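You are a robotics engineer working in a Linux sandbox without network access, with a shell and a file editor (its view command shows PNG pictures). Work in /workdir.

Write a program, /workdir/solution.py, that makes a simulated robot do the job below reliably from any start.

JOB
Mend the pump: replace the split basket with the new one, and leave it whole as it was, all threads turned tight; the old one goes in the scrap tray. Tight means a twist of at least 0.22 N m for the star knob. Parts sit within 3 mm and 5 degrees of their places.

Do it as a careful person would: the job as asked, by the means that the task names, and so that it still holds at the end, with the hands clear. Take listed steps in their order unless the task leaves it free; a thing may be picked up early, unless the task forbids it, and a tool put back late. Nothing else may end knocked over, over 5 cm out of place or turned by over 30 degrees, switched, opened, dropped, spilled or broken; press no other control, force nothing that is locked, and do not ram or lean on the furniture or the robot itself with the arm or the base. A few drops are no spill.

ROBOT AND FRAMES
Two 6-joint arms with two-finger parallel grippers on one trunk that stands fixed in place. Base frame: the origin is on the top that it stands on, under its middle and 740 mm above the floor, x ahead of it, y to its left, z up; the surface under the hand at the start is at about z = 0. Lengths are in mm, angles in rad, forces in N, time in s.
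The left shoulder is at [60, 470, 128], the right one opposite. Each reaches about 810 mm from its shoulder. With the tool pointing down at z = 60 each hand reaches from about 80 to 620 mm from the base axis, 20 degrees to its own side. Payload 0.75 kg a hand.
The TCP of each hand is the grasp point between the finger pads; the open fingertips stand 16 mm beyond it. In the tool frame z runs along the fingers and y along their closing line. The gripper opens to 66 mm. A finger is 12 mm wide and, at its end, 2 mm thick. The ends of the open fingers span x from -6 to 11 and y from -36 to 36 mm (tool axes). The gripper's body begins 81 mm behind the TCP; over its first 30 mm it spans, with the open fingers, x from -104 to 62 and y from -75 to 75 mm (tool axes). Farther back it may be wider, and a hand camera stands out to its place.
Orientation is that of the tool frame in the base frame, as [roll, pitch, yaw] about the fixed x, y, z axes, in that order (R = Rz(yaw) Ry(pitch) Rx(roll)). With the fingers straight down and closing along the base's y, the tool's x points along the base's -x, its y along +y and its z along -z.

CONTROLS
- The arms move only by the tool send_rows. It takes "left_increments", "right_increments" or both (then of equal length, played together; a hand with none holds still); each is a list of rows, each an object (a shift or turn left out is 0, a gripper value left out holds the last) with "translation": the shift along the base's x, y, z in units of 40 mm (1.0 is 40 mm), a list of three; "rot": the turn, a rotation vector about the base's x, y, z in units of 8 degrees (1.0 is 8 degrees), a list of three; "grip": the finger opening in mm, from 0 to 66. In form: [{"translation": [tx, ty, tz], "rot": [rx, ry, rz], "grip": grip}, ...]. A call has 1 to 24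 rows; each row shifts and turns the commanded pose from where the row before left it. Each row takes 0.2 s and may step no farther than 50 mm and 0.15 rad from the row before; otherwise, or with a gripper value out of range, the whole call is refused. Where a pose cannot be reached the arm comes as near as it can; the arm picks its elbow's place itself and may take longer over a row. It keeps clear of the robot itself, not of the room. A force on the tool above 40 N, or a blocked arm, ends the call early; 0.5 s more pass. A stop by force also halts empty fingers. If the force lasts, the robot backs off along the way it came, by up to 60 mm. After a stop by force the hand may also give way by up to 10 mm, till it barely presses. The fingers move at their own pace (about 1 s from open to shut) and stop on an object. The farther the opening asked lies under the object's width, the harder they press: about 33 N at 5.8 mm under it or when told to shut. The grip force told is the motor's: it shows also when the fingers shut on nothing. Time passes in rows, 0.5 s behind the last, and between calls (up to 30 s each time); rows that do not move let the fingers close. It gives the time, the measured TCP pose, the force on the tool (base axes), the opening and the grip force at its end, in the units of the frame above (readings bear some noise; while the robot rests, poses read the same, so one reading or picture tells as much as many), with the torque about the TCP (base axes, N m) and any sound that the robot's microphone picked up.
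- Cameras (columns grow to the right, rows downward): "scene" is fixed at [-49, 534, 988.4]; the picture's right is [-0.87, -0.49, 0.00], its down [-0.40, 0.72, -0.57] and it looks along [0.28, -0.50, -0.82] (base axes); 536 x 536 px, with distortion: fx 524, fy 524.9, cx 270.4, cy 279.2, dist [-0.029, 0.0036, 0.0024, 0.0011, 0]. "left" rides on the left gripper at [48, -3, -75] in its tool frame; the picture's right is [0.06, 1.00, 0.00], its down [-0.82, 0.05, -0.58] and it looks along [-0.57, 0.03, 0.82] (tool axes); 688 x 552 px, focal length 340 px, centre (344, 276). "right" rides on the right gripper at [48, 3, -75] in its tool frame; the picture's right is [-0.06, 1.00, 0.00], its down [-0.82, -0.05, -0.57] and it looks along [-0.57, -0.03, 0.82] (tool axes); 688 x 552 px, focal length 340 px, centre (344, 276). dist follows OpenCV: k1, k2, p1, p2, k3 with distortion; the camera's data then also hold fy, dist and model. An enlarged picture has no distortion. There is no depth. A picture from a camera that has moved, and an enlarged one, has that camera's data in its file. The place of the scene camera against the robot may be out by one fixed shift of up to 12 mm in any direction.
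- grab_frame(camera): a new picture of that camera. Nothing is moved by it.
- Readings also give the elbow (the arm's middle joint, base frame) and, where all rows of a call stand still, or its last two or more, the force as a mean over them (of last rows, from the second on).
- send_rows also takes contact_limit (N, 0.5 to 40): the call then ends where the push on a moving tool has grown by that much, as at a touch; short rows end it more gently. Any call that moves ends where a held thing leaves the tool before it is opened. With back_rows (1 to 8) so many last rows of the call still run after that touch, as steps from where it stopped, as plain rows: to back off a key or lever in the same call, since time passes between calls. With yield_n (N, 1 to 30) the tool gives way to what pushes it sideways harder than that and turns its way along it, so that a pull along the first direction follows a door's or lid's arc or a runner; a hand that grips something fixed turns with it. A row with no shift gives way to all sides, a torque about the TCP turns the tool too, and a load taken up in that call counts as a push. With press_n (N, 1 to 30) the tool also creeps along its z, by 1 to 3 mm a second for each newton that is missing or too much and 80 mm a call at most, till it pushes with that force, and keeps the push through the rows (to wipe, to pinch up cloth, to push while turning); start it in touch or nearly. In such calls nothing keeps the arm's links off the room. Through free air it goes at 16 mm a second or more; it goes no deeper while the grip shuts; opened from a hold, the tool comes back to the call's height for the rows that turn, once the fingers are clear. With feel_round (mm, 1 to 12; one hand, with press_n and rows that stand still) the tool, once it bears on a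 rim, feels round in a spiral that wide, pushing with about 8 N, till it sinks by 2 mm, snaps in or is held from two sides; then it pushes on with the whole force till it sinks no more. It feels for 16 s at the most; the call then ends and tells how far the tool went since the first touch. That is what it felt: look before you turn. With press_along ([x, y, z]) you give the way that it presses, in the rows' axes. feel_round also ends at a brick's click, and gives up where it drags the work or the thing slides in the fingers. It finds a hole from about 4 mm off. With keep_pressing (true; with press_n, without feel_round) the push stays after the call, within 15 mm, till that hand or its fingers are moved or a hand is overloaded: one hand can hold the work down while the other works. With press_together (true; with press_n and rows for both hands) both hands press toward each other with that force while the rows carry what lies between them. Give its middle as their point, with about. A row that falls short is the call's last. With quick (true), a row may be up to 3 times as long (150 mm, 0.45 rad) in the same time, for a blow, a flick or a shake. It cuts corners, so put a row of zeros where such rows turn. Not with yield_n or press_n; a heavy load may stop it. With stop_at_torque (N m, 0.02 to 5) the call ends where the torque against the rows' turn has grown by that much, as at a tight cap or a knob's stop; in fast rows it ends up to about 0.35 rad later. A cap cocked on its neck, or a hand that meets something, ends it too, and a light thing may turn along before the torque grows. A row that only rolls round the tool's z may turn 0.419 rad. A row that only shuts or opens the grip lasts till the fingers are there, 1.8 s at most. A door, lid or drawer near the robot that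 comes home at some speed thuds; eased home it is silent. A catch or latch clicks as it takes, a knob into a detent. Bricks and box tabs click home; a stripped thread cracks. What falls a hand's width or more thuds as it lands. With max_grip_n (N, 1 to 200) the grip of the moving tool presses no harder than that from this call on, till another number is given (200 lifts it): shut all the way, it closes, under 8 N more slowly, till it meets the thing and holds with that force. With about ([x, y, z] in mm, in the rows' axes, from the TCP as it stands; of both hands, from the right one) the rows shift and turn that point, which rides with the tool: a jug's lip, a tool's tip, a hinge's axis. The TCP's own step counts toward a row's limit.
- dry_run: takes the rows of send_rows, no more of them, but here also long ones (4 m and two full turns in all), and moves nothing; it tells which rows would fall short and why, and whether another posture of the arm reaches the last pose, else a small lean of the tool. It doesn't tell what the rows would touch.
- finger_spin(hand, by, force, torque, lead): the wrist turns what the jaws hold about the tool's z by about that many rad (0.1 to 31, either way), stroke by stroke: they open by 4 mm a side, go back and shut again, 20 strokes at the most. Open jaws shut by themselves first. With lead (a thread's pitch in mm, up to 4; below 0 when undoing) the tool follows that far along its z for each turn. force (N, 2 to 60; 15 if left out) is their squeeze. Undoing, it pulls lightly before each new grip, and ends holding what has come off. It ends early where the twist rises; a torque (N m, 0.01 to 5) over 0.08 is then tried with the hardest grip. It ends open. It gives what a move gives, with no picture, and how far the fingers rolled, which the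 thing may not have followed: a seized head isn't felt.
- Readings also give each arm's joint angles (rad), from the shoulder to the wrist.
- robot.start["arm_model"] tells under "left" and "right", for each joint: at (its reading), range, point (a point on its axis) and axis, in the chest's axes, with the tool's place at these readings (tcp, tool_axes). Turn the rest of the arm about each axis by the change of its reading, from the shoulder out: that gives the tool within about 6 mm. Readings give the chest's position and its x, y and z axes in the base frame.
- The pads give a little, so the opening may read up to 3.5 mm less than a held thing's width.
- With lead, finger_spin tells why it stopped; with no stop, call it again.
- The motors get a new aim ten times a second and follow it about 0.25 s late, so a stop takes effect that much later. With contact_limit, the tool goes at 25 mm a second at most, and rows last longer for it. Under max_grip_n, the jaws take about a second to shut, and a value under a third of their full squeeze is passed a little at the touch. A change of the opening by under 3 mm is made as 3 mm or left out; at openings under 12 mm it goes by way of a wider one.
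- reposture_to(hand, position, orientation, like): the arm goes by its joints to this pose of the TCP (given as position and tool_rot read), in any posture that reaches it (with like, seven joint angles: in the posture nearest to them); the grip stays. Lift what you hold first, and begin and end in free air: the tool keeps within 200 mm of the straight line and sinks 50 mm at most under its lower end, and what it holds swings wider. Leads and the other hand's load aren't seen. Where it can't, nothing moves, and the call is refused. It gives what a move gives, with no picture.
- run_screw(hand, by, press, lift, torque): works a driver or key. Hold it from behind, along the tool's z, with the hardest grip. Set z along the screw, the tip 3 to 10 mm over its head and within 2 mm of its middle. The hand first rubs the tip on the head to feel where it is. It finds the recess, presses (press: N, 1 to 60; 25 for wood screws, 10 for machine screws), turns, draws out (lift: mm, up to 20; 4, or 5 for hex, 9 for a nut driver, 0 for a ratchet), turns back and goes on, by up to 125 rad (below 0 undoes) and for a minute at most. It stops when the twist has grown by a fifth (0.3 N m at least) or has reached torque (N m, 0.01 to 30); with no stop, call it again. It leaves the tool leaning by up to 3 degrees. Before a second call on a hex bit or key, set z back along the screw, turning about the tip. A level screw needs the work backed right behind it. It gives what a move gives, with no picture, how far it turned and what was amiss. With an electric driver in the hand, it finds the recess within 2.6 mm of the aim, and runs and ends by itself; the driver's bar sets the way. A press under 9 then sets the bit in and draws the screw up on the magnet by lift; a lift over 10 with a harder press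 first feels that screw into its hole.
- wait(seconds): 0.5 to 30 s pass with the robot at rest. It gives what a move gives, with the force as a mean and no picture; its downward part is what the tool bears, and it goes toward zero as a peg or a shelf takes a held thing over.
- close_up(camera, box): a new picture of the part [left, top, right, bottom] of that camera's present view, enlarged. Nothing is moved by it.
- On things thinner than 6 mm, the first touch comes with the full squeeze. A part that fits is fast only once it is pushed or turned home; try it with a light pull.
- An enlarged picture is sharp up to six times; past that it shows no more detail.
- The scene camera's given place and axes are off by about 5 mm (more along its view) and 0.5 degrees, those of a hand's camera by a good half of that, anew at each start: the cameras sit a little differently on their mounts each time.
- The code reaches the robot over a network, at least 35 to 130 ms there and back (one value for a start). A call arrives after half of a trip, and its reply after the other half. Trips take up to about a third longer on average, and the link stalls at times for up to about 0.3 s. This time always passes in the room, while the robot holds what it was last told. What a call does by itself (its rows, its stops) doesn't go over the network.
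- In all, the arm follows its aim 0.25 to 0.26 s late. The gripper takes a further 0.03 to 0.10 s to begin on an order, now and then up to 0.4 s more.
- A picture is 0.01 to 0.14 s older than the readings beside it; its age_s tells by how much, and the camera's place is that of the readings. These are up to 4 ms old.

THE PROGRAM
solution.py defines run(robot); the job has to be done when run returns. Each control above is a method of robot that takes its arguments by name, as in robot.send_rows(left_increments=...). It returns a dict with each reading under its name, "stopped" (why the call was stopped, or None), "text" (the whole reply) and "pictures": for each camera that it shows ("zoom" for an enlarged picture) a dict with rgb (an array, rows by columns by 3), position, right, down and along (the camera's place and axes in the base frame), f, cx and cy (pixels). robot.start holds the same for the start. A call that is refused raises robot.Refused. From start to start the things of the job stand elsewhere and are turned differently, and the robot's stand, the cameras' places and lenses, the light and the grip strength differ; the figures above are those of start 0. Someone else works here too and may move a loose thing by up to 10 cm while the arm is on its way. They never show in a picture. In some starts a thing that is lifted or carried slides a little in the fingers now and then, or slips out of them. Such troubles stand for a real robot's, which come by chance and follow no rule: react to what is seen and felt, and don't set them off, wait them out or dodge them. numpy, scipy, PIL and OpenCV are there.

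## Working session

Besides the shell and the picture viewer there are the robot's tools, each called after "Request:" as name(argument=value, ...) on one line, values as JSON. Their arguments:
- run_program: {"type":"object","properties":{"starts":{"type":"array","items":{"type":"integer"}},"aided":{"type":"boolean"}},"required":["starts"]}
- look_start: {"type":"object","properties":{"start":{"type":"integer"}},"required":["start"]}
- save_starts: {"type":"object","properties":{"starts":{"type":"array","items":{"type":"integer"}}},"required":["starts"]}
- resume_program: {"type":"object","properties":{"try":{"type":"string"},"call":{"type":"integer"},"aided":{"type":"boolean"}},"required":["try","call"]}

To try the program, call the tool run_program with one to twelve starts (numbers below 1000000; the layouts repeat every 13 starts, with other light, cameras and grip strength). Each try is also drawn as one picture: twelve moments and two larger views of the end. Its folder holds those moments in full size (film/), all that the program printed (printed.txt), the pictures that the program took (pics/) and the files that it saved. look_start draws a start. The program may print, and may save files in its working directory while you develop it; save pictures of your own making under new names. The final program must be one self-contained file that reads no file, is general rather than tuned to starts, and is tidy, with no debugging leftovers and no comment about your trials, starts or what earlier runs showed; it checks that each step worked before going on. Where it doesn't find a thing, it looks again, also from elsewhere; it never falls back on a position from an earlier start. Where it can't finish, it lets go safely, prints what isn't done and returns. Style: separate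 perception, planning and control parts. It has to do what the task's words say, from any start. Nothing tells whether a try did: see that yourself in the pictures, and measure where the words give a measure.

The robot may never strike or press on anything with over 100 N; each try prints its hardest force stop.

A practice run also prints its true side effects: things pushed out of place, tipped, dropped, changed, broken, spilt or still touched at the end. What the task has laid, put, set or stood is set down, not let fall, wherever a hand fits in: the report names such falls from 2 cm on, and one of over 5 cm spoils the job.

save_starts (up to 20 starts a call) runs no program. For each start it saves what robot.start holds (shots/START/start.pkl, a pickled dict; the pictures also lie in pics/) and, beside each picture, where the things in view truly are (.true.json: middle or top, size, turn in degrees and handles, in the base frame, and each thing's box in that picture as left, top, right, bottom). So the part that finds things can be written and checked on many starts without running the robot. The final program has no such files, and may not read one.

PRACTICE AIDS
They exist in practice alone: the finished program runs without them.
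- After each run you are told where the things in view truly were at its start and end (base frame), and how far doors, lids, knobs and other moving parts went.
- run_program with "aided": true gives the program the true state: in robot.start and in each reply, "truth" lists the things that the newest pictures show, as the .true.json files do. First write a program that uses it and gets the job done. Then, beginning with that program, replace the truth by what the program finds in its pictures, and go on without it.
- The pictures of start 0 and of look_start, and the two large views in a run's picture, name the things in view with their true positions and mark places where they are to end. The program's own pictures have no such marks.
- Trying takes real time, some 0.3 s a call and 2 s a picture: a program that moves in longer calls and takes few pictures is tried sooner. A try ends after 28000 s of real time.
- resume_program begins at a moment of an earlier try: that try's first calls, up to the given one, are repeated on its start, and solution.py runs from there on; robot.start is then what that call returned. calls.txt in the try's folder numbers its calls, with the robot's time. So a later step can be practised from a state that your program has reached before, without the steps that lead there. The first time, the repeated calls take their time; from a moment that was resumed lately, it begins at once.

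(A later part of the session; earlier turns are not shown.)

```bash
cd /workdir; cat src/d_view.py src/e_hand.py src/e_scan.py
```

```text
# =============================================================================
# Perception: fitting a shape to a picture
# =============================================================================


class View:
    """A picture, with the pose that its camera is believed to have."""

    def __init__(self, picture, frame=None):
        self.rgb = picture["rgb"]
        self.height, self.width = self.rgb.shape[:2]
        self.focal = np.array([picture["f"], picture.get("fy", picture["f"])])
        self.centre = np.array([picture["cx"], picture["cy"]]) - 0.5
        self.dist = picture.get("dist")
        if frame is None:
            axes = np.column_stack([picture[name] for name in ("right", "down", "along")])
            frame = pose(picture["position"], Rotation.from_matrix(axes).as_matrix())
        self.frame = frame
        self.blocked = np.zeros((self.height, self.width), np.uint8)
        smooth = cv2.GaussianBlur(self.rgb.astype(np.float32), (0, 0), 0.7)
        red, green, blue = cv2.split(smooth + 12)
        self.layers = cv2.merge([np.sqrt((red + green + blue) / 3) / 4,
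                                 (red - green) / (red + green) * 1.6,
                                 (green - blue) / (green + blue) * 1.6])

    @property
    def eye(self):
        return self.frame[:3, 3]

    def project(self, points):
        """Pixels and depths of points."""
        local = (np.asarray(points, float) - self.eye) @ self.frame[:3, :3]
        depth = local[..., 2]
        plane = local[..., :2] / np.maximum(depth, 1.0)[..., None]
        if self.dist is not None:
            k1, k2, p1, p2, k3 = self.dist
            x, y = np.clip(plane[..., 0], -1.5, 1.5), np.clip(plane[..., 1], -1.5, 1.5)
            r2 = x * x + y * y
            gain = 1 + r2 * (k1 + r2 * (k2 + r2 * k3))
            plane = np.stack([x * gain + 2 * p1 * x * y + p2 * (r2 + 2 * x * x),
                              y * gain + p1 * (r2 + 2 * y * y) + 2 * p2 * x * y], -1)
        return plane * self.focal + self.centre, depth

    def shows(self, points, margin=4):
        """Which points fall in the picture, clear of its blocked parts."""
        pixel, depth = self.project(points)
        inside = ((depth > 15) & (pixel.min(-1) >= margin)
                  & (pixel[..., 0] < self.width - margin) & (pixel[..., 1] < self.height - margin))
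        pixel = np.where(inside[..., None], pixel, 0).astype(int)
        return inside & (self.blocked[pixel[..., 1], pixel[..., 0]] == 0)

    def block(self, points, margin=0.0):
        """Block the convex outline of points, widened by margin mm."""
        pixels, depth = self.project(points)
        if depth.min() > 15:
            outline = cv2.convexHull(np.round(np.clip(pixels, -5000, 5000)).astype(np.int32))
            cv2.fillConvexPoly(self.blocked, outline, 1)
            cv2.polylines(self.blocked, [outline], True, 1, 1 + min(250, round(2 * margin * self.focal[0] / depth.min())))

    def sample(self, image, pixels):
        grid = np.ascontiguousarray(pixels, np.float32)
        return cv2.remap(image, grid, None, cv2.INTER_LINEAR, borderMode=cv2.BORDER_REPLICATE)


def in_sight(shape, edges, eye):
    """Which edge points the shape itself lets be seen; yellow ones count on its outline only."""
    seen = ~shape.hides(eye, edges[:, :3])
    yellow = edges[:, 9] == YELLOW
    if yellow.any():
        beside = edges[yellow, :3] + 3 * edges[yellow, 6:9]
        seen[yellow] &= ~shape.hides(2 * beside - eye, beside)
    return seen


def hidden_by(others, eye, points):
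    """Which points lie behind any of the (shape, frame) pairs."""
    hidden = np.zeros(len(points), bool)
    for shape, frame in others:
        back = inverse(frame)
        hidden |= shape.hides(transform(back, eye), transform(back, points), -1.0)
    return hidden


def visible_edges(view, shape, frame, others=()):
    """The shape's edge points that the view should show; others are (shape, frame) in the way."""
    eye = transform(inverse(frame), view.eye)
    edges = shape.edges_from(eye)
    points = transform(frame, edges[:, :3])
    keep = view.shows(points) & in_sight(shape, edges, eye) & ~hidden_by(others, view.eye, points)
    edges = edges[keep]
    pixels, _ = view.project(points[keep])
    ahead, _ = view.project(transform(frame, edges[:, :3] + 0.5 * edges[:, 3:6]))
    scale = 0.5 * view.focal[0] / np.maximum(view.project(points[keep])[1], 1)
    return edges[np.linalg.norm(ahead - pixels, axis=1) > 0.2 * scale]


def edge_pixels(view, edges, frame):
    """Pixels of edge points, and the unit normals there that point off their faces."""
    pixels, _ = view.project(transform(frame, edges[:, :3]))
    tangent = view.project(transform(frame, edges[:, :3] + 0.5 * edges[:, 3:6]))[0] - pixels
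    out = view.project(transform(frame, edges[:, :3] + 0.5 * edges[:, 6:9]))[0] - pixels
    normal = np.c_[tangent[:, 1], -tangent[:, 0]] / np.maximum(np.linalg.norm(tangent, axis=1), 1e-9)[:, None]
    return pixels, normal * np.where((normal * out).sum(1) < 0, -1, 1)[:, None]


def contrast(slope, cues):
    """How strongly the slopes of the three layers (last axis) speak for the cues."""
    light, red, yellow = slope[..., 0], slope[..., 1], slope[..., 2]
    by_cue = [np.sqrt(light ** 2 + red ** 2 + yellow ** 2), -light, -red, -yellow, light]
    return np.choose(np.asarray(cues, int), by_cue)


def find_edges(view, pixels, normals, cues, reach):
    """Search along each normal; gives the offset of the likeliest edge and its weight."""
    count = int(reach) + 3
    steps = np.arange(-count, count + 1)
    grid = pixels[:, None] + steps[None, :, None] * normals[:, None]
    sideways = np.c_[-normals[:, 1], normals[:, 0]][:, None]
    profile = np.mean([view.sample(view.layers, grid + s * sideways) for s in (-2, -1, 0, 1, 2)], axis=0)
    slope = contrast((profile[:, 2:] - profile[:, :-2]) / 2, cues[:, None])
    left, middle, right = slope[:, :-2], slope[:, 1:-1], slope[:, 2:]
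    offset = steps[2:-2] + np.clip(0.5 * (left - right) / np.minimum(left - 2 * middle + right, -1e-9), -0.5, 0.5)
    strength = np.where((middle > np.maximum(left, 0)) & (middle >= right), middle, 0)
    weight = np.clip((strength - 0.012) / 0.03, 0, 1)
    best = np.argmax(weight * np.sqrt(strength) * np.exp(-2 * (offset / reach) ** 2), axis=1)
    index = np.arange(len(pixels))
    return offset[index, best], weight[index, best]


@dataclass
class Fit:
    frame: np.ndarray        # the fitted pose
    information: np.ndarray  # what the picture alone tells about a nudge about the pivot
    support: float           # share of the expected edge points that were found in place
    count: int               # number of expected edge points

    def is_good(self, support=0.6, count=24):
        return self.support >= support and self.count >= count


def fit_shape(view, shape, frame, doubt, pivot=None, others=(), reach=12.0, start=None):
    """Move shape from frame until its edges match the picture's.

    doubt is the covariance of frame as a nudge about pivot; start is a better first guess.
    """
    pivot = frame[:3, 3] if pivot is None else pivot
    prior = np.linalg.inv(doubt)
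    change = np.zeros(6)
    if start is not None:
        motion = start @ inverse(frame)
        change = np.r_[transform(motion, pivot) - pivot, rotation_vector(motion[:3, :3])]
    probes = np.diag([0.05, 0.05, 0.05, 3e-4, 3e-4, 3e-4])
    information, support, count = np.zeros((6, 6)), 0.0, 0
    for search in [r for r in (32, 24, 16, 12, 8, 6, 4) if r <= reach] + [3, 2.5, 2.5]:
        now = nudge(change, pivot) @ frame
        edges = visible_edges(view, shape, now, others)
        if len(edges) < 8:
            return Fit(frame, np.zeros((6, 6)), 0.0, len(edges))
        pixels, normals = edge_pixels(view, edges, now)
        offset, weight = find_edges(view, pixels, normals, edges[:, 9], search)
        jacobian = np.column_stack([
            ((view.project(transform(nudge(change + probe, pivot) @ frame, edges[:, :3]))[0] - pixels)
             * normals).sum(1) / probe.sum() for probe in probes])
        step = np.zeros(6)
        for tolerance in (search, search / 2, search / 3, search / 3):
            trust = weight / (1 + ((offset - jacobian @ step) / tolerance) ** 2) ** 2 / (0.7 + search / 3) ** 2
            information = jacobian.T @ (trust[:, None] * jacobian)
            step = np.linalg.solve(information + prior, jacobian.T @ (trust * offset) - prior @ change)
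        change += step
        support = float(np.mean((weight > 0.2) & (np.abs(offset - jacobian @ step) < 1.2)))
        count = len(edges)
    return Fit(nudge(change, pivot) @ frame, information, support, count)


def best_shifts(view, shape, frame, radius, others=(), keep=3):
    """Poses near frame at which the outline, slid up to radius pixels over the picture, matches best, with scores."""
    edges = visible_edges(view, shape, frame, others)
    if len(edges) < 8:
        return []
    edges = edges[::1 + len(edges) // 250]
    pixels, normals = edge_pixels(view, edges, frame)
    layers = cv2.GaussianBlur(view.layers, (0, 0), 2.5)
    steps = np.arange(-(radius // 3), radius // 3 + 1) * 3.0
    shifts = np.stack(np.meshgrid(steps, steps), -1).reshape(-1, 2)
    grid = pixels[:, None] + shifts[None]
    slope = view.sample(layers, grid + 3 * normals[:, None]) - view.sample(layers, grid - 3 * normals[:, None])
    free = view.sample(view.blocked, grid) == 0
    score = (np.clip(contrast(slope, edges[:, 9:]), -0.1, 0.3) * free).mean(0).reshape(len(steps), -1).astype(np.float32)
    peaks = np.flatnonzero(score >= cv2.dilate(score, np.ones((5, 5))))
    depth = view.project(transform(frame, edges[:, :3]).mean(0))[1]
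    return [(score.flat[i], shifted(frame, view.frame[:3, :2] @ shifts[i] * depth / view.focal[0]))
            for i in peaks[np.argsort(-score.flat[peaks])[:keep]]]


def best_of(fits):
    """The fit that explains most, where one that shows little of the shape counts for less."""
    most = max(fit.count for fit in fits)
    return max(fits, key=lambda fit: fit.support * min(fit.count, 0.8 * most))


def search_shape(view, shape, frame, doubt, pivot=None, others=(), radius=45):
    """Like fit_shape, for a frame that may be out by up to radius pixels and turned in the picture."""
    middle = transform(frame, shape.edges[:, :3].mean(0))
    ray = (middle - view.eye) / length(middle - view.eye)
    turns = min(2, int(math.sqrt(ray @ doubt[3:, 3:] @ ray) / (2 * DEG))) if radius > 24 else 0
    guesses = [guess for turn in range(-turns, turns + 1) for guess in
               best_shifts(view, shape, nudge(np.r_[0, 0, 0, ray * turn * 4.5 * DEG], middle) @ frame, radius, others)]
    starts = [None] + [start for _, start in sorted(guesses, key=lambda guess: -guess[0])[:3 + turns]]
    return best_of([fit_shape(view, shape, frame, doubt, pivot, others, 12, start) for start in starts])

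def finger_shape(opening):
    """The outline of the two fingers as the hand camera sees it, in the tool frame."""
    shape = Shape()
    for s in (-1, 1):
        near, far, root, back, heel = finger_corners(opening, s)[:5]
        shape += line(near, far, (0, -s, 0), DARK, 1.0) + line(far, root, (0, -s, 0), DARK, 2.0)
        shape += line(back, heel, (1, 0, 1), DARK, 1.5)
    return shape


def finger_corners(opening, side):
    corners = np.array([[8.05, 0.05, 16.1], [-1.4, -0.15, 15.5], [-19.7, 5.0, -35.0],
                        [8.05, 2.05, 16.1], [15.6, 17.0, -20.0], [20.5, 26.7, -43.3],
                        [-29.0, 7.5, -60.0], [19.5, 12.0, -32.0], [19.5, 70.0, -32.0], [-29.0, 70.0, -60.0]])
    return (corners + (0, opening / 2, 0)) * (1, side, 1)


def mask_fingers(view, tool, opening):
    """Block the parts of a hand camera's view that its own fingers cover."""
    for side in (-1, 1):
        pixels = view.project(transform(tool, finger_corners(opening, side)))[0]
        for corners in ([3, 0, 1, 6, 9, 5], [7, 8, 9, 6]):
            cv2.fillPoly(view.blocked, [np.round(pixels[corners]).astype(np.int32)], 1)
    view.blocked = cv2.dilate(view.blocked, np.ones((9, 9), np.uint8))


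def camera_mount(pictures, given):
    """How a camera truly sits on its hand, from pictures of the wide open fingers before different grounds."""
    view = View(dict(pictures[0], rgb=np.max([picture["rgb"] for picture in pictures], axis=0)), given)
    shape = finger_shape(OPEN)
    guesses = [guess for depth in range(-14, 15, 2) for guess in best_shifts(view, shape, pose(depth * given[:3, 2]), 54, keep=1)]
    fit = fit_shape(view, shape, np.eye(4), spread(3, 3, 3, 0.3, 0.3, 0.3), reach=6, start=max(guesses, key=lambda guess: guess[0])[1])
    return inverse(fit.frame) @ given if fit.is_good(0.7) else None


# =============================================================================
# Perception: searching a wide area, and the free parts of the table
# =============================================================================


def level_grid(centre, half, step, z):
    """Points on a level square; rows run along y, columns along x."""
    marks = np.arange(-round(half / step), round(half / step) + 1) * step
    x, y = np.meshgrid(centre[0] + marks, centre[1] + marks)
    return np.stack([x, y, np.full_like(x, z)], -1)


def level_slopes(view, grid, step):
    """The slopes of the picture's layers along x and y over a grid; 0 where it is not in view."""
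    pixels, depth = view.project(grid)
    seen = view.shows(grid)
    stride = step * view.focal[0] / np.median(depth[seen]) if seen.any() else 1.0
    layers = view.sample(cv2.GaussianBlur(view.layers, (0, 0), max(0.3, 0.4 * stride)), pixels)
    layers = cv2.GaussianBlur(layers, (0, 0), 0.8)
    return [np.gradient(layers, axis=axis) * seen[..., None] for axis in (1, 0)]


def scan(view, shape, period, centre, half, keep=5):
    """The likeliest upright frames of shape, on the level of centre and up to half mm from it."""
    radius = np.linalg.norm(shape.edges[:, :2], axis=1).max()
    step = max(radius / 60, 1.2 * length(centre - view.eye) / view.focal[0], 1.2)
    border, size = round(radius / step) + 2, 2 * round(half / step) + 1
    slopes, answers = {}, {}

    def answer(z, cue, sector):
        if z not in slopes:
            slopes[z] = level_slopes(view, level_grid(centre, (size // 2 + border) * step, step, centre[2] + z), step)
        if (z, cue, sector) not in answers:
            (along_x, along_y), c, s = slopes[z], math.cos(sector * TURN / 16), math.sin(sector * TURN / 16)
            across, along = contrast(c * along_x + s * along_y, cue), contrast(c * along_y - s * along_x, cue)
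            answers[z, cue, sector] = np.clip(across - 0.7 * np.abs(along), -0.03, 0.03 if cue == ANY else 0.08)
        return answers[z, cue, sector]

    yaws = np.linspace(0, period, max(1, math.ceil(period * radius / step / 3)), endpoint=False)
    scores = np.zeros((len(yaws), size, size), np.float32)
    for score, yaw in zip(scores, yaws):
        edges = shape.edges[in_sight(shape, shape.edges, transform(inverse(upright(*centre, yaw)), view.eye))]
        edges = Shape(edges[::1 + len(edges) // 130]).placed(upright(0, 0, 0, yaw)).edges
        for edge in edges:
            column, row = border + np.round(edge[:2] / step).astype(int)
            sector = round(bearing(edge[6:8]) / TURN * 16) % 16
            score += answer(round(edge[2]), int(edge[9]), sector)[row:row + size, column:column + size] / len(edges)
    frames, places = [], level_grid(centre, half, step, centre[2])
    for _ in range(keep):
        turn, row, column = np.unravel_index(np.argmax(scores), scores.shape)
        frames.append(upright(*places[row, column], yaws[turn]))
        alike = np.abs(wrap(yaws - yaws[turn], period or TURN)) * radius < 50
        scores[alike, max(0, row - 5):row + 6, max(0, column - 5):column + 6] = -1
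    return frames


def candidates(view, shape, period, centre, half, taken=(), others=()):
    """Fits of an upright shape in an area, away from the taken frames, best first."""
    frames = [frame for frame in scan(view, shape, period, centre, half)
              if all(length((frame - other)[:2, 3]) > 35 for other in taken)]
    fits = [search_shape(view, shape, frame, spread(6, 6, 6, 1, 1, 3), None, others, 9) for frame in frames]
    return sorted(fits, key=lambda fit: -fit.support * min(fit.count, 60))


def followed(view, shape, period, frame, taken, others):
    """Where a thing has been moved to; frame itself, unless the view clearly shows it gone and nearby."""
    fit = search_shape(view, shape, frame, spread(6, 6, 3, 0.3, 0.3, 2), None, others, 9)
    if fit.is_good(0.0, 28) and not fit.is_good(0.5):
        for fit in candidates(view, shape, period, frame[:3, 3], 130, taken, others)[:1]:
            if fit.is_good(0.65):
                return levelled(fit.frame, frame[2, 3])
    return frame


class Table:
    """A map of the table top that has been seen to be bare, and of the wide areas in which anything may stand."""

    CENTRE, HALF, STEP = (200.0, 0.0), 640, 4.0
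    TALLEST = 275.0     # of the things that may stand there

    def __init__(self):
        self.grid = level_grid(self.CENTRE, self.HALF, self.STEP, 0.0)
        self.bare = np.zeros(self.grid.shape[:2], bool)
        self.depth = np.zeros(self.bare.shape)
        self.from_unknown = np.full(self.bare.shape, -1e3)

    def depths(self, area):
        return cv2.distanceTransform(area.astype(np.uint8), cv2.DIST_L2, 5) * self.STEP

    def observe(self, view, known, things):
        """Add the even surface round a shape known to stand on the table, and what joins it, unless things hide it."""
        seen = view.shows(self.grid) & (np.linalg.norm(self.grid - view.eye, axis=-1) < 1.9 * view.eye[2])
        seen[seen] = ~things.hides(view.eye, self.grid[seen], -8.0)
        rgb = cv2.medianBlur(view.sample(view.rgb, view.project(self.grid)[0]), 5)
        red, green, blue = cv2.split(np.log(cv2.GaussianBlur(rgb.astype(np.float32), (0, 0), 1.0) + 15))
        colour = np.stack([(red + green + blue) / 3, 4 * (red - green), 4 * (green - blue)], -1)
        near = seen & (self.bare | (np.abs(known.gap(self.grid) - 40) < 20))
        if near.sum() < 100:
            return
        unlike = np.linalg.norm(colour - np.median(colour[near], axis=0), axis=-1)
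        rough = np.linalg.norm(np.gradient(colour, axis=(0, 1)), axis=(0, -1))
        even = cv2.morphologyEx((seen & (unlike < 0.45) & (rough < 0.055)).astype(np.uint8), cv2.MORPH_OPEN, np.ones((5, 5)))
        labels = cv2.connectedComponents(even, connectivity=4)[1]
        shares = np.bincount(labels[near & (unlike < 0.25)], minlength=labels.max() + 1)
        bare = ((shares[labels] >= 30) & (even > 0)).astype(np.uint8)
        self.bare |= cv2.morphologyEx(bare, cv2.MORPH_CLOSE, np.ones((5, 5))) > 0
        self.bare[[0, -1]] = self.bare[:, [0, -1]] = False
        self.depth = self.depths(self.bare)
        unknown = ~self.bare & (things.gap(self.grid + UP * 10) > 10)
        unknown &= self.depths(self.depths(unknown) < 70) < 95
        self.from_unknown = self.depths(~unknown) - self.depths(unknown)

    def cells(self, points):
        index = np.clip(np.round((points[..., :2] - self.grid[0, 0, :2]) / self.STEP).astype(int), 0, len(self.depth) - 1)
        return index[..., 1], index[..., 0]

    def room(self, points):
        """How far points lie inside the bare parts."""
        return self.depth[self.cells(points)]

    def clearance(self, points):
        """How far points lie beside or over whatever may stand in the unknown areas."""
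        return np.maximum(self.from_unknown[self.cells(points)], points[..., 2] - self.TALLEST)
```

```bash
cd /workdir; cat src/f_error.py src/f_world.py src/g_kin.py
```

```text
# =============================================================================
# Perception: where a hand truly is
# =============================================================================


class HandError:
    """Learns how far the true tool pose lies from the one the motors read.

    A Gaussian process over the joint angles: joint offsets, sag under the arm's own
    weight and under a load, a shift of the whole frame, and a small local remainder.
    """

    def __init__(self, chain):
        self.chain = chain
        self.postures, self.bases = [], np.zeros((0, 30))
        self.errors, self.weights, self.gram = np.zeros(0), np.zeros(0), np.zeros((0, 0))

    def basis(self, q, load):
        tool, jacobian, weight = self.chain.tool(q), self.chain.jacobian(q), self.chain.burden(q)
        frame = np.eye(6)
        frame[:3, 3:] = np.cross(np.eye(3), tool[:3, 3] - self.chain.shoulder).T
        own = np.kron(np.eye(2), tool[:3, :3])
        return np.hstack([jacobian * 1.6 * DEG,
                          jacobian * weight * [0, 1 / 700, 1 / 400, 1 / 100, 1 / 100, 0] * 0.6 * DEG,
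                          jacobian * -jacobian[2] * load / 2000 * 0.5 * DEG,
                          frame * [5, 5, 2, 0.2 * DEG, 0.2 * DEG, 0.5 * DEG],
                          own * [0.7, 0.7, 0.7, 0.3 * DEG, 0.3 * DEG, 0.3 * DEG]])

    def local(self, q, postures):
        distance = (((q - np.reshape(postures, (-1, 6))) / [0.3, 0.3, 0.4, 0.5, 0.4, 1.0]) ** 2).sum(1)
        return np.kron(np.exp(-0.5 * distance), spread(0.8, 0.8, 0.8, 0.2, 0.2, 0.2))

    def covariances(self, q, load):
        """Of the error at q with itself and with the errors that have been seen."""
        basis = self.basis(q, load)
        return basis @ basis.T + self.local(q, q), basis @ self.bases.T + self.local(q, self.postures)

    def at(self, q, load):
        """The error at q, as a nudge about the TCP."""
        return self.covariances(q, load)[1] @ self.weights

    def doubt(self, q, load):
        own, shared = self.covariances(q, load)
        return own - shared @ np.linalg.solve(self.gram, shared.T)

    def learn(self, q, load, error, noise):
        own, shared = self.covariances(q, load)
        self.gram = np.block([[self.gram, shared.T], [shared, own + noise]])
        self.postures.append(q)
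        self.bases = np.vstack([self.bases, self.basis(q, load)])
        self.errors = np.r_[self.errors, error]
        self.weights = np.linalg.solve(self.gram, self.errors)


# =============================================================================
# Perception: what is where
# =============================================================================

ROBOT = (cylinder(55, 0, 80) + joined(cylinder(32, z, z + 80, (-0.3 * (z - 20), 0)) for z in range(80, 720, 80))
         + joined(cylinder(102, 0, 20, (60, y)) + cylinder(68, 0, 170, (60, y)) + box((-140, y - 45, 0), (0, y + 45, 75))
                  for y in (-470, 470)))


class World:
    """The pump, the loose parts and the table, in the base frame."""

    def __init__(self):
        self.pump = None
        self.table = Table()
        self.knobs = [Part("star knob", STAR_KNOB, upright(0, y, KNOB_Z)) for y in (STUD_Y, -STUD_Y)]
        self.bar = Part("clamp bar", CLAMP_BAR, upright(0, 0, BAR_Z, TURN / 4))
        self.lid = Part("strainer lid", STRAINER_LID, upright(0, 0, LID_Z))
        self.old = Part("split basket", STRAINER_BASKET, upright(0, 0, BASKET_Z))
        self.new = Part("new basket", STRAINER_BASKET, self.old.seat)
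        self.tray = Part("scrap tray", SCRAP_TRAY)
        self.parts = self.knobs + [self.bar, self.lid, self.old, self.new, self.tray]
        for part in self.knobs + [self.bar, self.lid, self.old]:
            part.mount = part.seat

    def frame_of(self, part):
        return part.frame if part.mount is None else self.pump @ part.mount

    def twins(self, part):
        """The frames of the other parts that look like a part."""
        frames = [self.frame_of(other) for other in self.parts if other.kind is part.kind and other is not part]
        return [frame for frame in frames if frame is not None]

    def pump_shape(self, but=None):
        """The pump with the parts that show on it, in its own frame."""
        shut = self.lid.mount is not None
        shown = [part for part in self.parts if part.mount is not None and part is not but
                 and not (shut and part.kind is STRAINER_BASKET)]
        return joined([PUMP] + [OPEN_POT] * (not shut) + [part.kind.shape.placed(part.mount) for part in shown])

    def loose(self, but=()):
        """The things that stand on the table."""
        return joined(part.kind.shape.placed(part.frame) for part in self.parts if part.frame is not None and part not in but)

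    def things(self, *but):
        """Everything that stands about, but for the given parts."""
        pump = [] if self.pump is None else [self.pump_shape(but[0] if but else None).placed(self.pump)]
        return joined(pump + [self.loose(but)])

    def taken(self, part):
        """What leaves no room for a part on the table: the other things and the places kept for them."""
        kept = [other.kind.shape.placed(other.berth) for other in self.parts if other.berth is not None and other is not part]
        return joined([self.things(part), ROBOT] + kept)

# =============================================================================
# Planning: what an arm can reach
# =============================================================================

DOWN = np.diag([-1.0, 1.0, -1.0])
OPEN = 66.0


def turn_y(angle):
    c, s = math.cos(angle), math.sin(angle)
    return np.array([[c, 0, s], [0, 1, 0], [-s, 0, c]])


def turn_z(angle):
    c, s = math.cos(angle), math.sin(angle)
    return np.array([[c, -s, 0], [s, c, 0], [0, 0, 1]])


def pointing(heading, tilt):
    """Tool axes with the fingers leaning from straight down toward heading, closing across it."""
    return turn_z(heading) @ turn_y(-tilt) @ DOWN


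class Chain:
    """One arm's links.  Angles: waist, shoulder, elbow bend, forearm roll, wrist bend, wrist roll."""

    def __init__(self, start, side):
        model = start["arm_model"][side]
        points = np.array(model["point"]) + start["chest position"]
        tcp = np.array(model["tcp"]) + start["chest position"]
        self.shoulder = points[1]
        self.upper, self.fore, self.hand = (length(points[3] - points[1]), length(points[5] - points[3]),
                                            length(tcp - points[5]))
        used = [0, 1, 3, 4, 5, 6]
        zero = self.angles(pose(tcp, Rotation.from_matrix(np.array(model["tool_axes"]).T).as_matrix()))
        zero = (zero - np.array(model["at"])[used]) * [0, 1, 1, 0, 1, 0]
        self.low, self.high = np.array(model["range"])[used].T + zero

    def wrist_offset(self, tool):
        return tool[:3, 3] - self.hand * tool[:3, 2] - self.shoulder

    def angles(self, tool):
        offset = self.wrist_offset(tool)
        span = min(length(offset), self.upper + self.fore - 1e-3)
        bend = math.acos(max(-1.0, (span ** 2 - self.upper ** 2 - self.fore ** 2) / (2 * self.upper * self.fore)))
        shoulder = (math.atan2(math.hypot(offset[0], offset[1]), offset[2])
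                    - math.atan2(self.fore * math.sin(bend), self.upper + self.fore * math.cos(bend)))
        rest = (turn_z(bearing(offset)) @ turn_y(shoulder + bend)).T @ tool[:3, :3]
        return np.array([bearing(offset), shoulder, bend, math.atan2(rest[1, 2], rest[0, 2]),
                         math.acos(np.clip(rest[2, 2], -1, 1)), math.atan2(rest[2, 1], -rest[2, 0])])

    def links(self, q):
        """Joint axes, points on them, and the tool's pose."""
        waist = turn_z(q[0])
        fore = waist @ turn_y(q[1] + q[2])
        rolled = fore @ turn_z(q[3])
        axes = rolled @ turn_y(q[4]) @ turn_z(q[5])
        elbow = self.shoulder + self.upper * (waist @ turn_y(q[1]))[:, 2]
        wrist = elbow + self.fore * fore[:, 2]
        return (np.array([UP, waist[:, 1], waist[:, 1], fore[:, 2], rolled[:, 1], axes[:, 2]]),
                np.array([self.shoulder, self.shoulder, elbow, wrist, wrist, wrist]),
                pose(wrist + self.hand * axes[:, 2], axes))

    def tool(self, q):
        return self.links(q)[2]

    def jacobian(self, q):
        axes, points, tool = self.links(q)
        return np.vstack([np.cross(axes, tool[:3, 3] - points).T, axes.T])

    def allowed(self, q):
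        """The nearest angles that are safely inside the joints' ranges."""
        return np.clip(q, np.maximum(self.low + 0.015, [-4, -4, 0.12, -4, -4, -4]), self.high - 0.015)

    def burden(self, q):
        """A measure of the torque that the arm's own weight puts on each joint."""
        axes, points, tool = self.links(q)
        masses = (points[1:4] + [points[2], points[3], tool[:3, 3]]) / 2
        levers = [(masses[first:] - point).sum(0) for first, point in zip((3, 0, 1, 2, 2, 3), points)]
        return (np.cross(levers, -UP) * axes).sum(1)

    def ease(self, tool):
        """How well a pose is within reach: 1 is comfortable, below 0 is out of reach."""
        q = self.angles(tool)
        span = length(self.wrist_offset(tool))
        return min(1.0, (self.upper + self.fore - 4 - span) / 30, (span - 220) / 60, (q[4] - 0.35) / 0.3,
                   (min((q - self.low).min(), (self.high - q).min()) - 0.08) / 0.15)
```

```bash
cd /workdir; cat src/h_plan.py
```

```text
# =============================================================================
# Planning: holds, places and routes.  A hold is a part's pose in the tool's frame.
# =============================================================================

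APPROACH = 35.0     # the straight way into a grasp, along the fingers
MARGIN = 25.0       # what a route keeps clear of things by
LEAST_EASE = 0.3
LEAST_SWING = 45 * DEG
ANYWHERE, SEAT, TRAY_PLACE = "table", "seat", "tray"


def hand_points(opening):
    """Points on the fingers, the gripper's body and the wrist, in the tool's frame."""
    shape = box((-30, -75, -125), (30, 75, -81)) + box((-104, -35, -135), (70, 35, -81)) + cylinder(42, -230, -125)
    shape += box((35, -25, -81), (70, 25, -62))
    for low_x, high_x, thick, low_z, high_z in ((-6, 11, 4, 4, 16), (-15, 16, 17, -20, 4), (-29, 21, 36, -81, -20)):
        shape += box((low_x, opening / 2, low_z), (high_x, opening / 2 + thick, high_z))
        shape += box((low_x, -opening / 2 - thick, low_z), (high_x, -opening / 2, high_z))
    return shape.skin(26)


def opening_for(kind):
    return kind.width + 17


def pad_of(kind):
    """The point of the tool that takes a part's handle; a knob's is on the wrist's axis."""
    return np.array([0.0 if kind is STAR_KNOB else 2.5, 0.0, kind.depth])


def grasp_of(kind, frame, axes):
    """The tool pose, with these axes, that takes a part at frame by its handle."""
    return pose(transform(frame, UP * kind.handle) - axes @ pad_of(kind), axes)


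def hold_for(kind, heading, tilt):
    return inverse(grasp_of(kind, np.eye(4), pointing(heading, tilt)))


def backed(tool, distance=APPROACH):
    return shifted(tool, -distance * tool[:3, 2])


def level_axes(tool):
    """Upright axes with y under the fingers' closing line."""
    return turn_z(bearing(tool[:3, 1]) - TURN / 4)


def hangs_straight(axes):
    return -axes[2, 2] > math.cos(3 * DEG)


def lift_for(part, on_pump):
    """How far a part goes straight up from its place before it is free."""
    if not on_pump:
        return 60.0 if part.kind is STRAINER_BASKET else 40.0
    return (RIM_Z + 28 if part.kind is STRAINER_BASKET else STUD_TOP + 13) - part.seat[2, 3]


@dataclass
class Carry:
    """A way to take a part: with which arm, how held, and whether it first goes to a spot on the table."""
    cost: float
    side: str
    hold: np.ndarray
    relay: np.ndarray = None


class Planner:
    def __init__(self, world, chains):
        self.world, self.chains = world, chains
        self.hands = {kind: hand_points(opening_for(kind)) for kind in (STAR_KNOB, CLAMP_BAR, STRAINER_LID, STRAINER_BASKET)}

    # --- single poses ---

    def rest_pose(self, side, swing=0.0, radius=240.0):
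        """Up and out of the way, swung by so much toward the middle."""
        shoulder = self.chains[side].shoulder
        heading = -math.copysign(swing, shoulder[1])
        return pose(shoulder * (1, 1, 0) + turn_z(heading) @ (radius, 0, 345), pointing(heading, 5 * DEG))

    def look_poses(self, side, point, distance):
        """Poses from which the hand's camera sees point clear of the fingers, from about that far if it can."""
        chain, things = self.chains[side], self.world.things()
        heading, obstacles, hand = bearing(point - chain.shoulder), things + ROBOT, hand_points(OPEN)
        for farther in (0, 50, 100, 160, -50):
            sight = np.array([48, 0, -75]) + (distance + farther) * np.array([-math.sin(15 * DEG), 0, math.cos(15 * DEG)])
            for tilt in range(0, 61, 5):
                axes = pointing(heading, tilt * DEG)
                tool = pose(point - axes @ sight, axes)
                points = transform(tool, hand)
                if chain.ease(tool) > 0.6 and min(obstacles.gap(points).min(), self.world.table.clearance(points).min()) > MARGIN:
                    yield tool
                    break

    def raised(self, side, tool, rise):
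        """The tool pose so much higher, leaning outward as far as its reach demands, or None."""
        chain = self.chains[side]
        axis = np.cross(tool[:3, 3] - chain.shoulder, UP)
        for lean in range(0, 31, 5):
            higher = nudge(np.r_[UP * rise, axis / length(axis) * lean * DEG], tool[:3, 3]) @ tool
            if chain.ease(higher) > LEAST_EASE:
                return higher
        return None

    def swing(self, side, frame, axes):
        """How far the tool can turn either way, from these axes, about a knob on its stud."""
        if hangs_straight(axes):
            return 2.6
        top = levelled(frame, KNOB_Z + THREAD)
        for turn in range(80, 0, -5):
            if all(self.chains[side].ease(grasp_of(STAR_KNOB, top, turn_z(s * turn * DEG) @ axes)) > 0.55 for s in (-1, 1)):
                return turn * DEG
        return 0.0

    # --- holds and places ---

    def strain(self, side, part, frame, hold, on_pump, obstacles):
        """How awkward it is to have a part so held at frame; None where it can't be done, with less to spare once it is held."""
        chain, tool, held = self.chains[side], frame @ inverse(hold), self.world.frame_of(part) is None
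        ease = min(chain.ease(t) for t in (tool, shifted(tool, UP * lift_for(part, on_pump)), backed(tool)))
        if ease < (0 if held else LEAST_EASE):
            return None
        if on_pump and part.kind is STAR_KNOB and not held and self.swing(side, frame, tool[:3, :3]) < LEAST_SWING:
            return None
        points = transform(tool, self.hands[part.kind])
        body = points[self.hands[part.kind][:, 2] < -30]
        gap = min(obstacles.gap(points).min(), body[:, 2].min(), PUMP.gap(transform(inverse(self.world.pump), body)).min())
        if gap < (4 if held else 10):
            return None
        q = chain.angles(tool)
        return (14 * (1 - ease) + 3 * abs(q[5]) + 6 * abs(q[3]) + max(0.0, MARGIN - gap)
                + 0.3 * max(0.0, -self.world.table.clearance(points).min()))

    def obstacles_for(self, part, on_pump):
        """What the whole hand has to keep clear of at a part; on the pump, the fingertips may come near that."""
        return ROBOT + (self.world.loose([part]) if on_pump else self.world.things(part))

    def holds(self, side, part, frame, on_pump):
        """The holds in which an arm can take a part at frame, as (cost, hold), best first."""
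        kind, obstacles = part.kind, self.obstacles_for(part, on_pump)
        outward = bearing(frame[:3, 3] - self.chains[side].shoulder) - yaw_of(frame)
        turns = (0,) if kind is STAR_KNOB and on_pump else (0, -30, 30, -60, 60, -90, 90)
        found = []
        for heading in (0.0, math.pi) if kind.flat else [outward + turn * DEG for turn in turns]:
            for tilt in range(0, 41, 2 if kind is STAR_KNOB and on_pump else 4):
                hold = hold_for(kind, heading, tilt * DEG)
                strain = self.strain(side, part, frame, hold, on_pump, obstacles)
                if strain is not None:
                    found.append((strain + tilt * (2 if kind is STAR_KNOB else 0.7), hold))
        return sorted(found, key=lambda option: option[0])

    def facing(self, side, position, hold, turns):
        """Frames at position in which the hand points outward, but for the turns (degrees)."""
        outward = bearing(position - self.chains[side].shoulder) - bearing(-hold[0, :3])
        return [upright(*position, outward + turn * DEG) for turn in turns]

    def spots(self, side, part):
        """Bare places on the table for a part, as (cost, position), best first."""
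        world, radius = self.world, np.abs(part.kind.shape.edges[:, :2]).max()
        reach = 0.5 * radius if part.kind is CLAMP_BAR else radius
        places = world.table.grid[::5, ::5].reshape(-1, 3)
        room = np.minimum(world.table.room(places), world.taken(part).gap(places + UP * 10) - 15) - reach
        out = np.linalg.norm((places - self.chains[side].shoulder)[:, :2], axis=1)
        cost = (np.abs(out - 360) / 12 + np.maximum(0, 70 - room) / 2.5 + np.linalg.norm(places - world.pump[:3, 3], axis=1) / 60
                + np.maximum(0, 120 - places[:, 0]) / 15)
        order = [i for i in np.argsort(cost) if room[i] > 14 and 190 < out[i] < 640]
        return [(cost[i], places[i]) for i in order]

    def with_room(self, part, frames):
        """Those of the frames at which a part stands on bare table, clear of everything else."""
        skin = part.kind.shape.skin() * (1, 1, 0)
        points = np.array([transform(frame, skin) for frame in frames])
        free = (self.world.table.room(points).min(1) > 12) & (self.world.taken(part).gap(points + UP * 10).min(1) > 28)
        return [frame for frame, is_free in zip(frames, free) if is_free]

    def places(self, side, part, hold, goal):
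        """Where a held part can go, as (cost, frame), best first."""
        world, kind = self.world, part.kind
        obstacles = self.obstacles_for(part, goal == SEAT)
        if goal == SEAT:
            seat = world.pump @ part.seat
            if kind is STAR_KNOB:
                groups = [[(0.0, frame) for frame in self.facing(side, seat[:3, 3], hold, (0,))]]
            else:
                turns = (0, 180) if kind.flat else range(0, 360, 30)
                groups = [[(0.0 if turn == 0 else 4.0 if kind.flat else 25.0, seat @ upright(0, 0, 0, turn * DEG)) for turn in turns]]
        elif goal == TRAY_PLACE:
            groups = [[(abs(x) + abs(y), frame) for x in (0, -12, 12) for y in (0, -12, 12) for frame in
                       self.facing(side, transform(world.tray.frame, (x, y, TRAY_FLOOR)), hold, range(-90, 91, 30))]]
        else:
            if world.old.mount is not None:
                obstacles += BASKET.placed(world.tray.frame)
            spots = ([] if part.berth is None else [(0.0, part.berth[:3, 3])]) + self.spots(side, part)[:150]
            groups = ([(cost, frame) for frame in self.with_room(part, self.facing(side, spot, hold, range(-90, 91, 30)))]
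                      for cost, spot in spots)
        found = []
        for group in groups:
            strains = [(cost, frame, self.strain(side, part, frame, hold, goal == SEAT, obstacles)) for cost, frame in group]
            found += [(cost + strain, frame) for cost, frame, strain in strains if strain is not None]
            if len(found) > 25:
                break
        return sorted(found, key=lambda option: option[0])

    def direct(self, part, frame, on_pump, goal, sides):
        """The best way to bring a part from frame to goal in one hold, or None."""
        best = None
        for side in sides:
            for cost, hold in self.holds(side, part, frame, on_pump)[:2 if goal == ANYWHERE else None]:
                if best is not None and cost >= best.cost:
                    break
                places = self.places(side, part, hold, goal)
                if places:
                    total = cost + places[0][0] * (0.3 if goal == ANYWHERE else 1.0)
                    if best is None or total < best.cost:
                        best = Carry(total, side, hold)
        return best

    def carry(self, part, goal):
        """The best way to bring a part to goal, by way of a spot on the table where need be, or None."""
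        frame, on_pump = self.world.frame_of(part), part.mount is not None
        best = self.direct(part, frame, on_pump, goal, self.chains)
        if goal == ANYWHERE or (best is not None and best.cost < 55):
            return best
        for second in self.chains:
            onward = self.direct(part, self.world.pump @ part.seat if goal == SEAT else self.world.tray.frame, goal == SEAT, goal, [second])
            if onward is None:
                continue
            for first in self.chains:
                relay = self.relay(part, frame, on_pump, first, second, goal)
                if relay is not None and (best is None or relay.cost < best.cost):
                    best = relay
        return best

    def relay(self, part, frame, on_pump, first, second, goal):
        """A spot to which one arm can bring a part and from which the second can take it to goal, or None."""
        holds, obstacles = self.holds(first, part, frame, on_pump)[:8], self.obstacles_for(part, False)
        shoulders = [self.chains[side].shoulder for side in (first, second)]
        spots = sorted(self.spots(first, part), key=lambda s: s[0] / 4 + max(length(s[1] - p) for p in shoulders) / 10)
        for _, spot in spots[:40 if holds else 0]:
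            for place in self.with_room(part, [upright(*spot, turn * DEG) for turn in range(0, 360, 30)]):
                strains = [(cost, hold, self.strain(first, part, place, hold, False, obstacles)) for cost, hold in holds]
                ways = [(cost + strain, hold) for cost, hold, strain in strains if strain is not None]
                onward = self.direct(part, place, False, goal, [second]) if ways else None
                if onward is not None:
                    cost, hold = min(ways, key=lambda way: way[0])
                    return Carry(30 + max(cost, onward.cost), first, hold, place)
        return None

    def keep_berths(self, parts):
        """Keep a place on the table for each part, the first ones first; tells whether all got one."""
        for part in parts:
            part.berth = None
        for part in parts:
            way = self.carry(part, ANYWHERE)
            if way is None:
                return False
            part.berth = self.places(way.side, part, way.hold, ANYWHERE)[0][1]
        return True

    # --- routes ---

    def route(self, side, start, goal, points, obstacles):
        """Tool poses between which the arm can go by its joints from start to goal, or None.

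        points are those of the hand and its load, in the tool's frame.
        """
        chain = self.chains[side]

        def gaps(q):
            """From the known things and from the unknown areas; and where the tool is."""
            _, joints, tool = chain.links(q)
            cloud = transform(tool, points)
            forearm = np.linspace(joints[2], joints[3], 7)
            known = min(obstacles.gap(cloud).min(), obstacles.gap(forearm).min() - 40, cloud[:, 2].min() + 8)
            return np.array([known, self.world.table.clearance(cloud).min()]), tool[:3, 3]

        nodes = [start, goal]
        for end in (start, goal):
            nodes += [self.raised(side, end, rise) for rise in (40, 90, 150, 220, 300) if end[2, 3] + rise < 520]
            for rise in (0, 70):
                nodes += [self.raised(side, shifted(end, turn_z(turn * DEG) @ (100, 0, 0)), rise) for turn in range(0, 360, 45)]
        nodes = [node for node in nodes if node is not None]
        postures = np.array([chain.angles(node) for node in nodes])
        ends = [gaps(q) for q in postures[:2]]

        def toll(q):
            """What it costs to pass through a posture: coming near known things is barred, near unknown areas dear."""
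            room, place = gaps(q)
            near_ends = [at_end - (1.5, 20) + np.array([0.3, 0.15]) * length(place - end) for at_end, end in ends]
            lack = np.min([(MARGIN, 10)] + near_ends, axis=0) - room
            return np.inf if lack[0] > 0 else 15 * max(0.0, lack[1])

        lengths = np.linalg.norm((postures[:, None] - postures) * [400, 450, 350, 100, 150, 30], axis=-1) + 60
        costs, checked = lengths + [toll(q) for q in postures], set()
        while True:
            before = dijkstra(costs, indices=0, return_predecessors=True)[1]
            if before[1] < 0:
                return None
            order = [1]
            while order[0] != 0:
                order.insert(0, before[order[0]])
            legs = [leg for leg in zip(order, order[1:]) if leg not in checked]
            if not legs:
                return [nodes[i] for i in order[1:]]
            a, b = legs[0]
            costs[a, b] += max(map(toll, np.linspace(postures[a], postures[b], 3 + int(lengths[a, b] / 22))[1:-1]))
            checked.add((a, b))
```

```bash
cd /workdir; cat src/k_arm.py
```

```text
# =============================================================================
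# Control: one arm
# =============================================================================


class Mishap(Exception):
    """Something went wrong that another try may put right."""


class Failure(Exception):
    """The job can't go on."""


class Friction:
    """Learns where each joint comes to rest against its aim.

    A Kalman filter for each joint: an offset, a sag under the arm's weight, and the
    slack by which the joint trails its aim in the direction in which it last moved.
    """

    SIZE = np.array([1.2, 3.0, 2.0, 1.3, 1.5, 1.3]) / 1000   # scatter of a joint's stopping place, rad

    def __init__(self):
        self.state = np.array([[0, 0, 3], [4, 12, 19], [2, 3, 6], [0, 0, 3], [0, 0, 4], [0, 0, 3.5]]) / 1000
        self.doubt = np.array([np.diag((size * np.array([1.5, 1.5, 1.5])) ** 2) for size in self.SIZE])

    @staticmethod
    def terms(burden, way):
        return np.c_[np.ones(6), burden / 500, -way]

    def lag(self, burden, way):
        return (self.state * self.terms(burden, way)).sum(1)

    def learn(self, burden, way, miss, travel):
        """Take in by how much a move missed; after a long one the joints' swing has a part in that."""
        self.doubt[:, 0, 0] += self.SIZE ** 2 * (0.06 + 0.3 * min(travel, 1.0))
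        self.doubt[:, 2, 2] += self.SIZE ** 2 * 0.02
        for joint in np.flatnonzero(way):
            terms = self.terms(burden, way)[joint]
            shared = self.doubt[joint] @ terms
            gain = shared / (terms @ shared + (self.SIZE[joint] * min(1 + 12 * travel, 6)) ** 2)
            self.state[joint] += gain * np.clip(miss[joint], -0.015, 0.015)
            self.doubt[joint] -= np.outer(gain, shared)


class Arm:
    """Moves one arm in true poses, making up for its joints' friction and its pose error."""

    def __init__(self, robot, side):
        self.robot, self.side = robot, side
        self.chain = Chain(robot.start, side)
        self.error = HandError(self.chain)
        self.friction = Friction()
        self.reply = robot.start
        self.mount = inverse(self.read) @ View(robot.start["pictures"][side]).frame   # of the camera
        self.samples = [robot.start["pictures"][side]]
        self.aim = None     # the commanded pose, while it is known
        self.load = 0.0     # weight in the hand, N

    # --- readings ---

    def reading(self, name):
        return self.reply[f"{self.side}_{name}"]

    @property
    def read(self):
        return pose(self.reading("position"), Rotation.from_euler("xyz", self.reading("tool_rot")).as_matrix())

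    @property
    def q(self):
        return self.chain.angles(self.read)

    @property
    def opening(self):
        return self.reading("gripper_width")

    @property
    def twist(self):
        """The torque that the hand exerts about its fingers' direction."""
        return -float(self.read[:3, 2] @ self.reading("torque"))

    @property
    def tool(self):
        """The true pose of the tool, as well as it is known."""
        read = self.read
        return nudge(self.error.at(self.q, self.load), read[:3, 3]) @ read

    def to_read(self, tool):
        """What the motors read when the tool truly is at this pose."""
        read = tool
        for _ in range(3):
            error = self.error.at(self.chain.angles(read), self.load)
            read = pose(tool[:3, 3] - error[:3], rotation(-error[3:]) @ tool[:3, :3])
        return read

    # --- commands ---

    def send(self, steps, grip=None, **options):
        """Play pose steps as rows, after a row that sets the grip; tells whether a torque limit ended them."""
        rows = [{"translation": [float(v) for v in step[:3] / 40], "rot": [float(v) for v in step[3:] / (8 * DEG)]}
                for step in steps]
        if grip is not None:
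            rows.insert(0, {"grip": float(grip)})
        for step in steps:
            self.aim = nudge(step, self.aim[:3, 3]) @ self.aim
        for first in range(0, len(rows), 24):
            try:
                self.reply = self.robot.send_rows(**{f"{self.side}_increments": rows[first:first + 24]}, **options)
            except self.robot.Refused as refusal:
                self.aim = None
                raise Mishap(str(refusal)) from refusal
            stopped, short = self.reply["stopped"], any("out of reach" in key for key in self.reply)
            if stopped or short:
                self.aim = None
                if stopped and "stop_at_torque" in options and "torque" in stopped:
                    return True
                raise Mishap(stopped or f"the {self.side} arm fell short")
        return False

    def sync(self):
        """Give the arm an absolute aim where it is, if its commanded pose is not known."""
        if self.aim is None:
            self.aim = self.chain.tool(self.q - self.friction.lag(self.chain.burden(self.q), np.zeros(6)))
            angles = Rotation.from_matrix(self.aim[:3, :3]).as_euler("xyz")
            with suppress(self.robot.Refused):
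                self.reply = self.robot.reposture_to(hand=self.side, position=self.aim[:3, 3].tolist(),
                                                     orientation=angles.tolist(), like=list(self.reading("joint angles")))

    def drive(self, postures, free=True, **options):
        """Go through joint angles, one set a row, each joint's aim leading it by its slack; like send.

        The lead is taken out at the end, or the joints would creep on. Their friction is
        learnt from where they end, unless the way may not be free and they got stuck.
        """
        self.sync()
        begin = due = self.q
        aims, way = [], np.zeros(6)
        for wanted in postures:
            moves = np.abs(wanted - due) > 0.0006
            way, due = np.where(moves, np.sign(wanted - due), way), np.where(moves, wanted, due)
            aims.append(due - self.friction.lag(self.chain.burden(due), way))
        burden, before, steps = self.chain.burden(due), self.aim, []
        for aim in aims + aims[-1:] * 2 + [due - self.friction.lag(burden, np.zeros(6))]:
            after = self.chain.tool(self.chain.allowed(aim))
            step = difference(after, before)
            parts = math.ceil(max(length(step[:3]) / 48, length(step[3:]) / 0.145, 1e-9))
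            steps += [step / parts] * parts
            before = after
        if self.send(steps, **options):
            return True
        miss = self.q - due
        if free and np.abs(miss).max() > 0.04:
            self.aim = None
        elif free or length(miss[1:3]) < 0.5 * length((due - begin)[1:3]):
            self.friction.learn(burden, way, miss, length((due - begin)[1:3]))
        return False

    @staticmethod
    def shares(change, pace):
        """How far along a move each row ends, with a soft start and stop."""
        count = max(1, math.ceil(1.3 * max(length(change[:3]) / pace, length(change[3:]) / min(0.14, pace / 150))))
        shares = np.arange(1, count + 1) / count
        return shares - 0.05 * np.sin(TURN * shares)

    def glide(self, goal, pace=12.0, free=True):
        """Move the tool straight to a true pose, at most pace mm a row."""
        begin = self.read
        change = difference(self.to_read(goal), begin)
        self.drive([self.chain.angles(nudge(change * share, begin[:3, 3]) @ begin) for share in self.shares(change, pace)], free)

    def sweep(self, goals, pace=38.0):
        """Go by the joints through true poses."""
        postures = [self.q]
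        for goal in goals:
            begin, end = postures[-1], self.chain.angles(self.to_read(goal))
            change = self.chain.jacobian((begin + end) / 2) @ (end - begin)
            postures += [begin + (end - begin) * share for share in self.shares(change, pace)]
        self.drive(postures[1:])

    def trim(self, goal, point=(0, 0, 0), free=True):
        """Make a small move to a true pose, with most care for a point of the tool.

        A big joint that has little to do stays put and the wrist makes up for it.
        """
        q = self.q
        wanted = self.chain.angles(self.to_read(goal)) - q
        held = np.abs(wanted) < [0.003, 0.004, 0.003, 0, 0, 0]
        jacobian = self.chain.jacobian(q)
        jacobian[:3] += np.cross(jacobian[3:].T, goal[:3, :3] @ point).T
        jacobian *= np.array([1, 1, 0.3, 50, 50, 90])[:, None]
        change = np.zeros(6)
        change[~held] = np.linalg.lstsq(jacobian[:, ~held], jacobian @ wanted, rcond=0.02)[0]
        self.drive([q + change / 2, q + change], free)

    def is_at(self, goal, within, point=(0, 0, 0)):
        """Whether a point of the tool is within so many mm of its place sideways, and the rest near enough."""
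        tool = self.tool
        miss, turn = transform(goal, point) - transform(tool, point), difference(goal, tool)[3:]
        return (length(miss[:2]) < within and abs(miss[2]) < within + 1.2
                and abs(turn[2]) < within / 90 and length(turn[:2]) < (0.6 + within / 2) * DEG)

    def settle(self, goal, within=1.0, point=(0, 0, 0), tries=6):
        """Creep up to a true pose."""
        for _ in range(tries):
            if self.is_at(goal, within, point):
                return
            if length(goal[:3, 3] - self.tool[:3, 3]) > 8:
                self.glide(goal)
            else:
                self.trim(goal, point)

    def relax(self):
        """Stop pressing."""
        self.drive([self.q], free=False)

    def roll(self, angle, pace=0.41, **options):
        """Turn the wrist alone about the tool's z; tells whether a torque limit ended that."""
        self.sync()
        count = max(1, math.ceil(abs(angle) / pace))
        return self.send([np.r_[0, 0, 0, self.aim[:3, 2] * angle / count]] * count, **options)

    def orbit(self, pivot, angle, pace, press, **options):
        """Turn the tool, aiming press mm too low, clockwise about the vertical through pivot; like roll."""
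        begin, change = shifted(self.tool, -UP * press), np.r_[0, 0, 0, -UP * angle]
        tools = [nudge(change * share, pivot) @ begin for share in self.shares(change, 150 * pace)]
        return self.drive([self.chain.angles(self.to_read(tool)) for tool in tools], False, **options)

    def grip(self, opening, force=200):
        self.send([], grip=opening, max_grip_n=force)
        return self.opening

    # --- camera ---

    def picture(self):
        return self.robot.grab_frame(camera=self.side)["pictures"][self.side]

    def view(self):
        """A new picture from the hand's camera, with the fingers masked out."""
        tool = self.tool
        view = View(self.picture(), tool @ self.mount)
        mask_fingers(view, tool, self.opening)
        return view

    def calibrate(self):
        """Find how the camera sits on the hand, with one more picture of the open fingers; tells whether that worked."""
        self.samples.append(self.picture())
        mount = camera_mount(self.samples, self.mount)
        if mount is not None:
            self.mount = mount
        return mount is not None

    def match(self, view, shape, frame, drift, others=()):
        """Fit an upright shape in the hand's picture.

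        drift (mm, degrees) is how far the thing may lie from frame on its level. Gives the
        fit and the covariances of the hand's error and of the drift, about the TCP.
        """
        pivot = self.tool[:3, 3]
        own = self.error.doubt(self.q, self.load) + spread(0.3, 0.3, 0.3, 0.1, 0.1, 0.1)
        lever = np.eye(6)
        lever[:3, 3:] = np.cross(np.eye(3), pivot - frame[:3, 3]).T
        loose = lever @ spread(drift[0], drift[0], 0, 0, 0, drift[1]) @ lever.T
        depth = max(80.0, view.project(transform(frame, shape.edges[:, :3].mean(0)))[1])
        radius = 1000 * math.sqrt(np.trace(own[3:, 3:])) + 1000 * math.sqrt(np.trace((own + loose)[:3, :3]) / 3) / depth
        return search_shape(view, shape, frame, 2 * own + loose, pivot, others, int(np.clip(radius, 9, 120))), own, loose

    def locate(self, view, shape, frame, drift, others=()):
        """The frame of an upright shape in the hand's picture, or None where it isn't within the drift.

        What is seen is shared between the thing's place and the hand's error, and the
        view's own pose is corrected.
        """
        tool = self.tool
        fit, own, loose = self.match(view, shape, frame, drift, others)
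        if not fit.is_good(0.55):
            return None
        noise = np.linalg.inv(fit.information / 3 + np.linalg.inv(100 * (own + loose))) + spread(0.15, 0.15, 0.15, 0.05, 0.05, 0.05)
        seen = difference(fit.frame @ inverse(frame) @ tool, tool)
        share = np.linalg.solve(own + loose + noise, seen)
        if seen @ share > 40:
            return None
        self.error.learn(self.q, self.load, difference(frame @ inverse(fit.frame) @ tool, self.read), noise + loose)
        view.frame = self.tool @ self.mount
        return levelled(nudge(loose @ share, tool[:3, 3]) @ frame, frame[2, 3])
```

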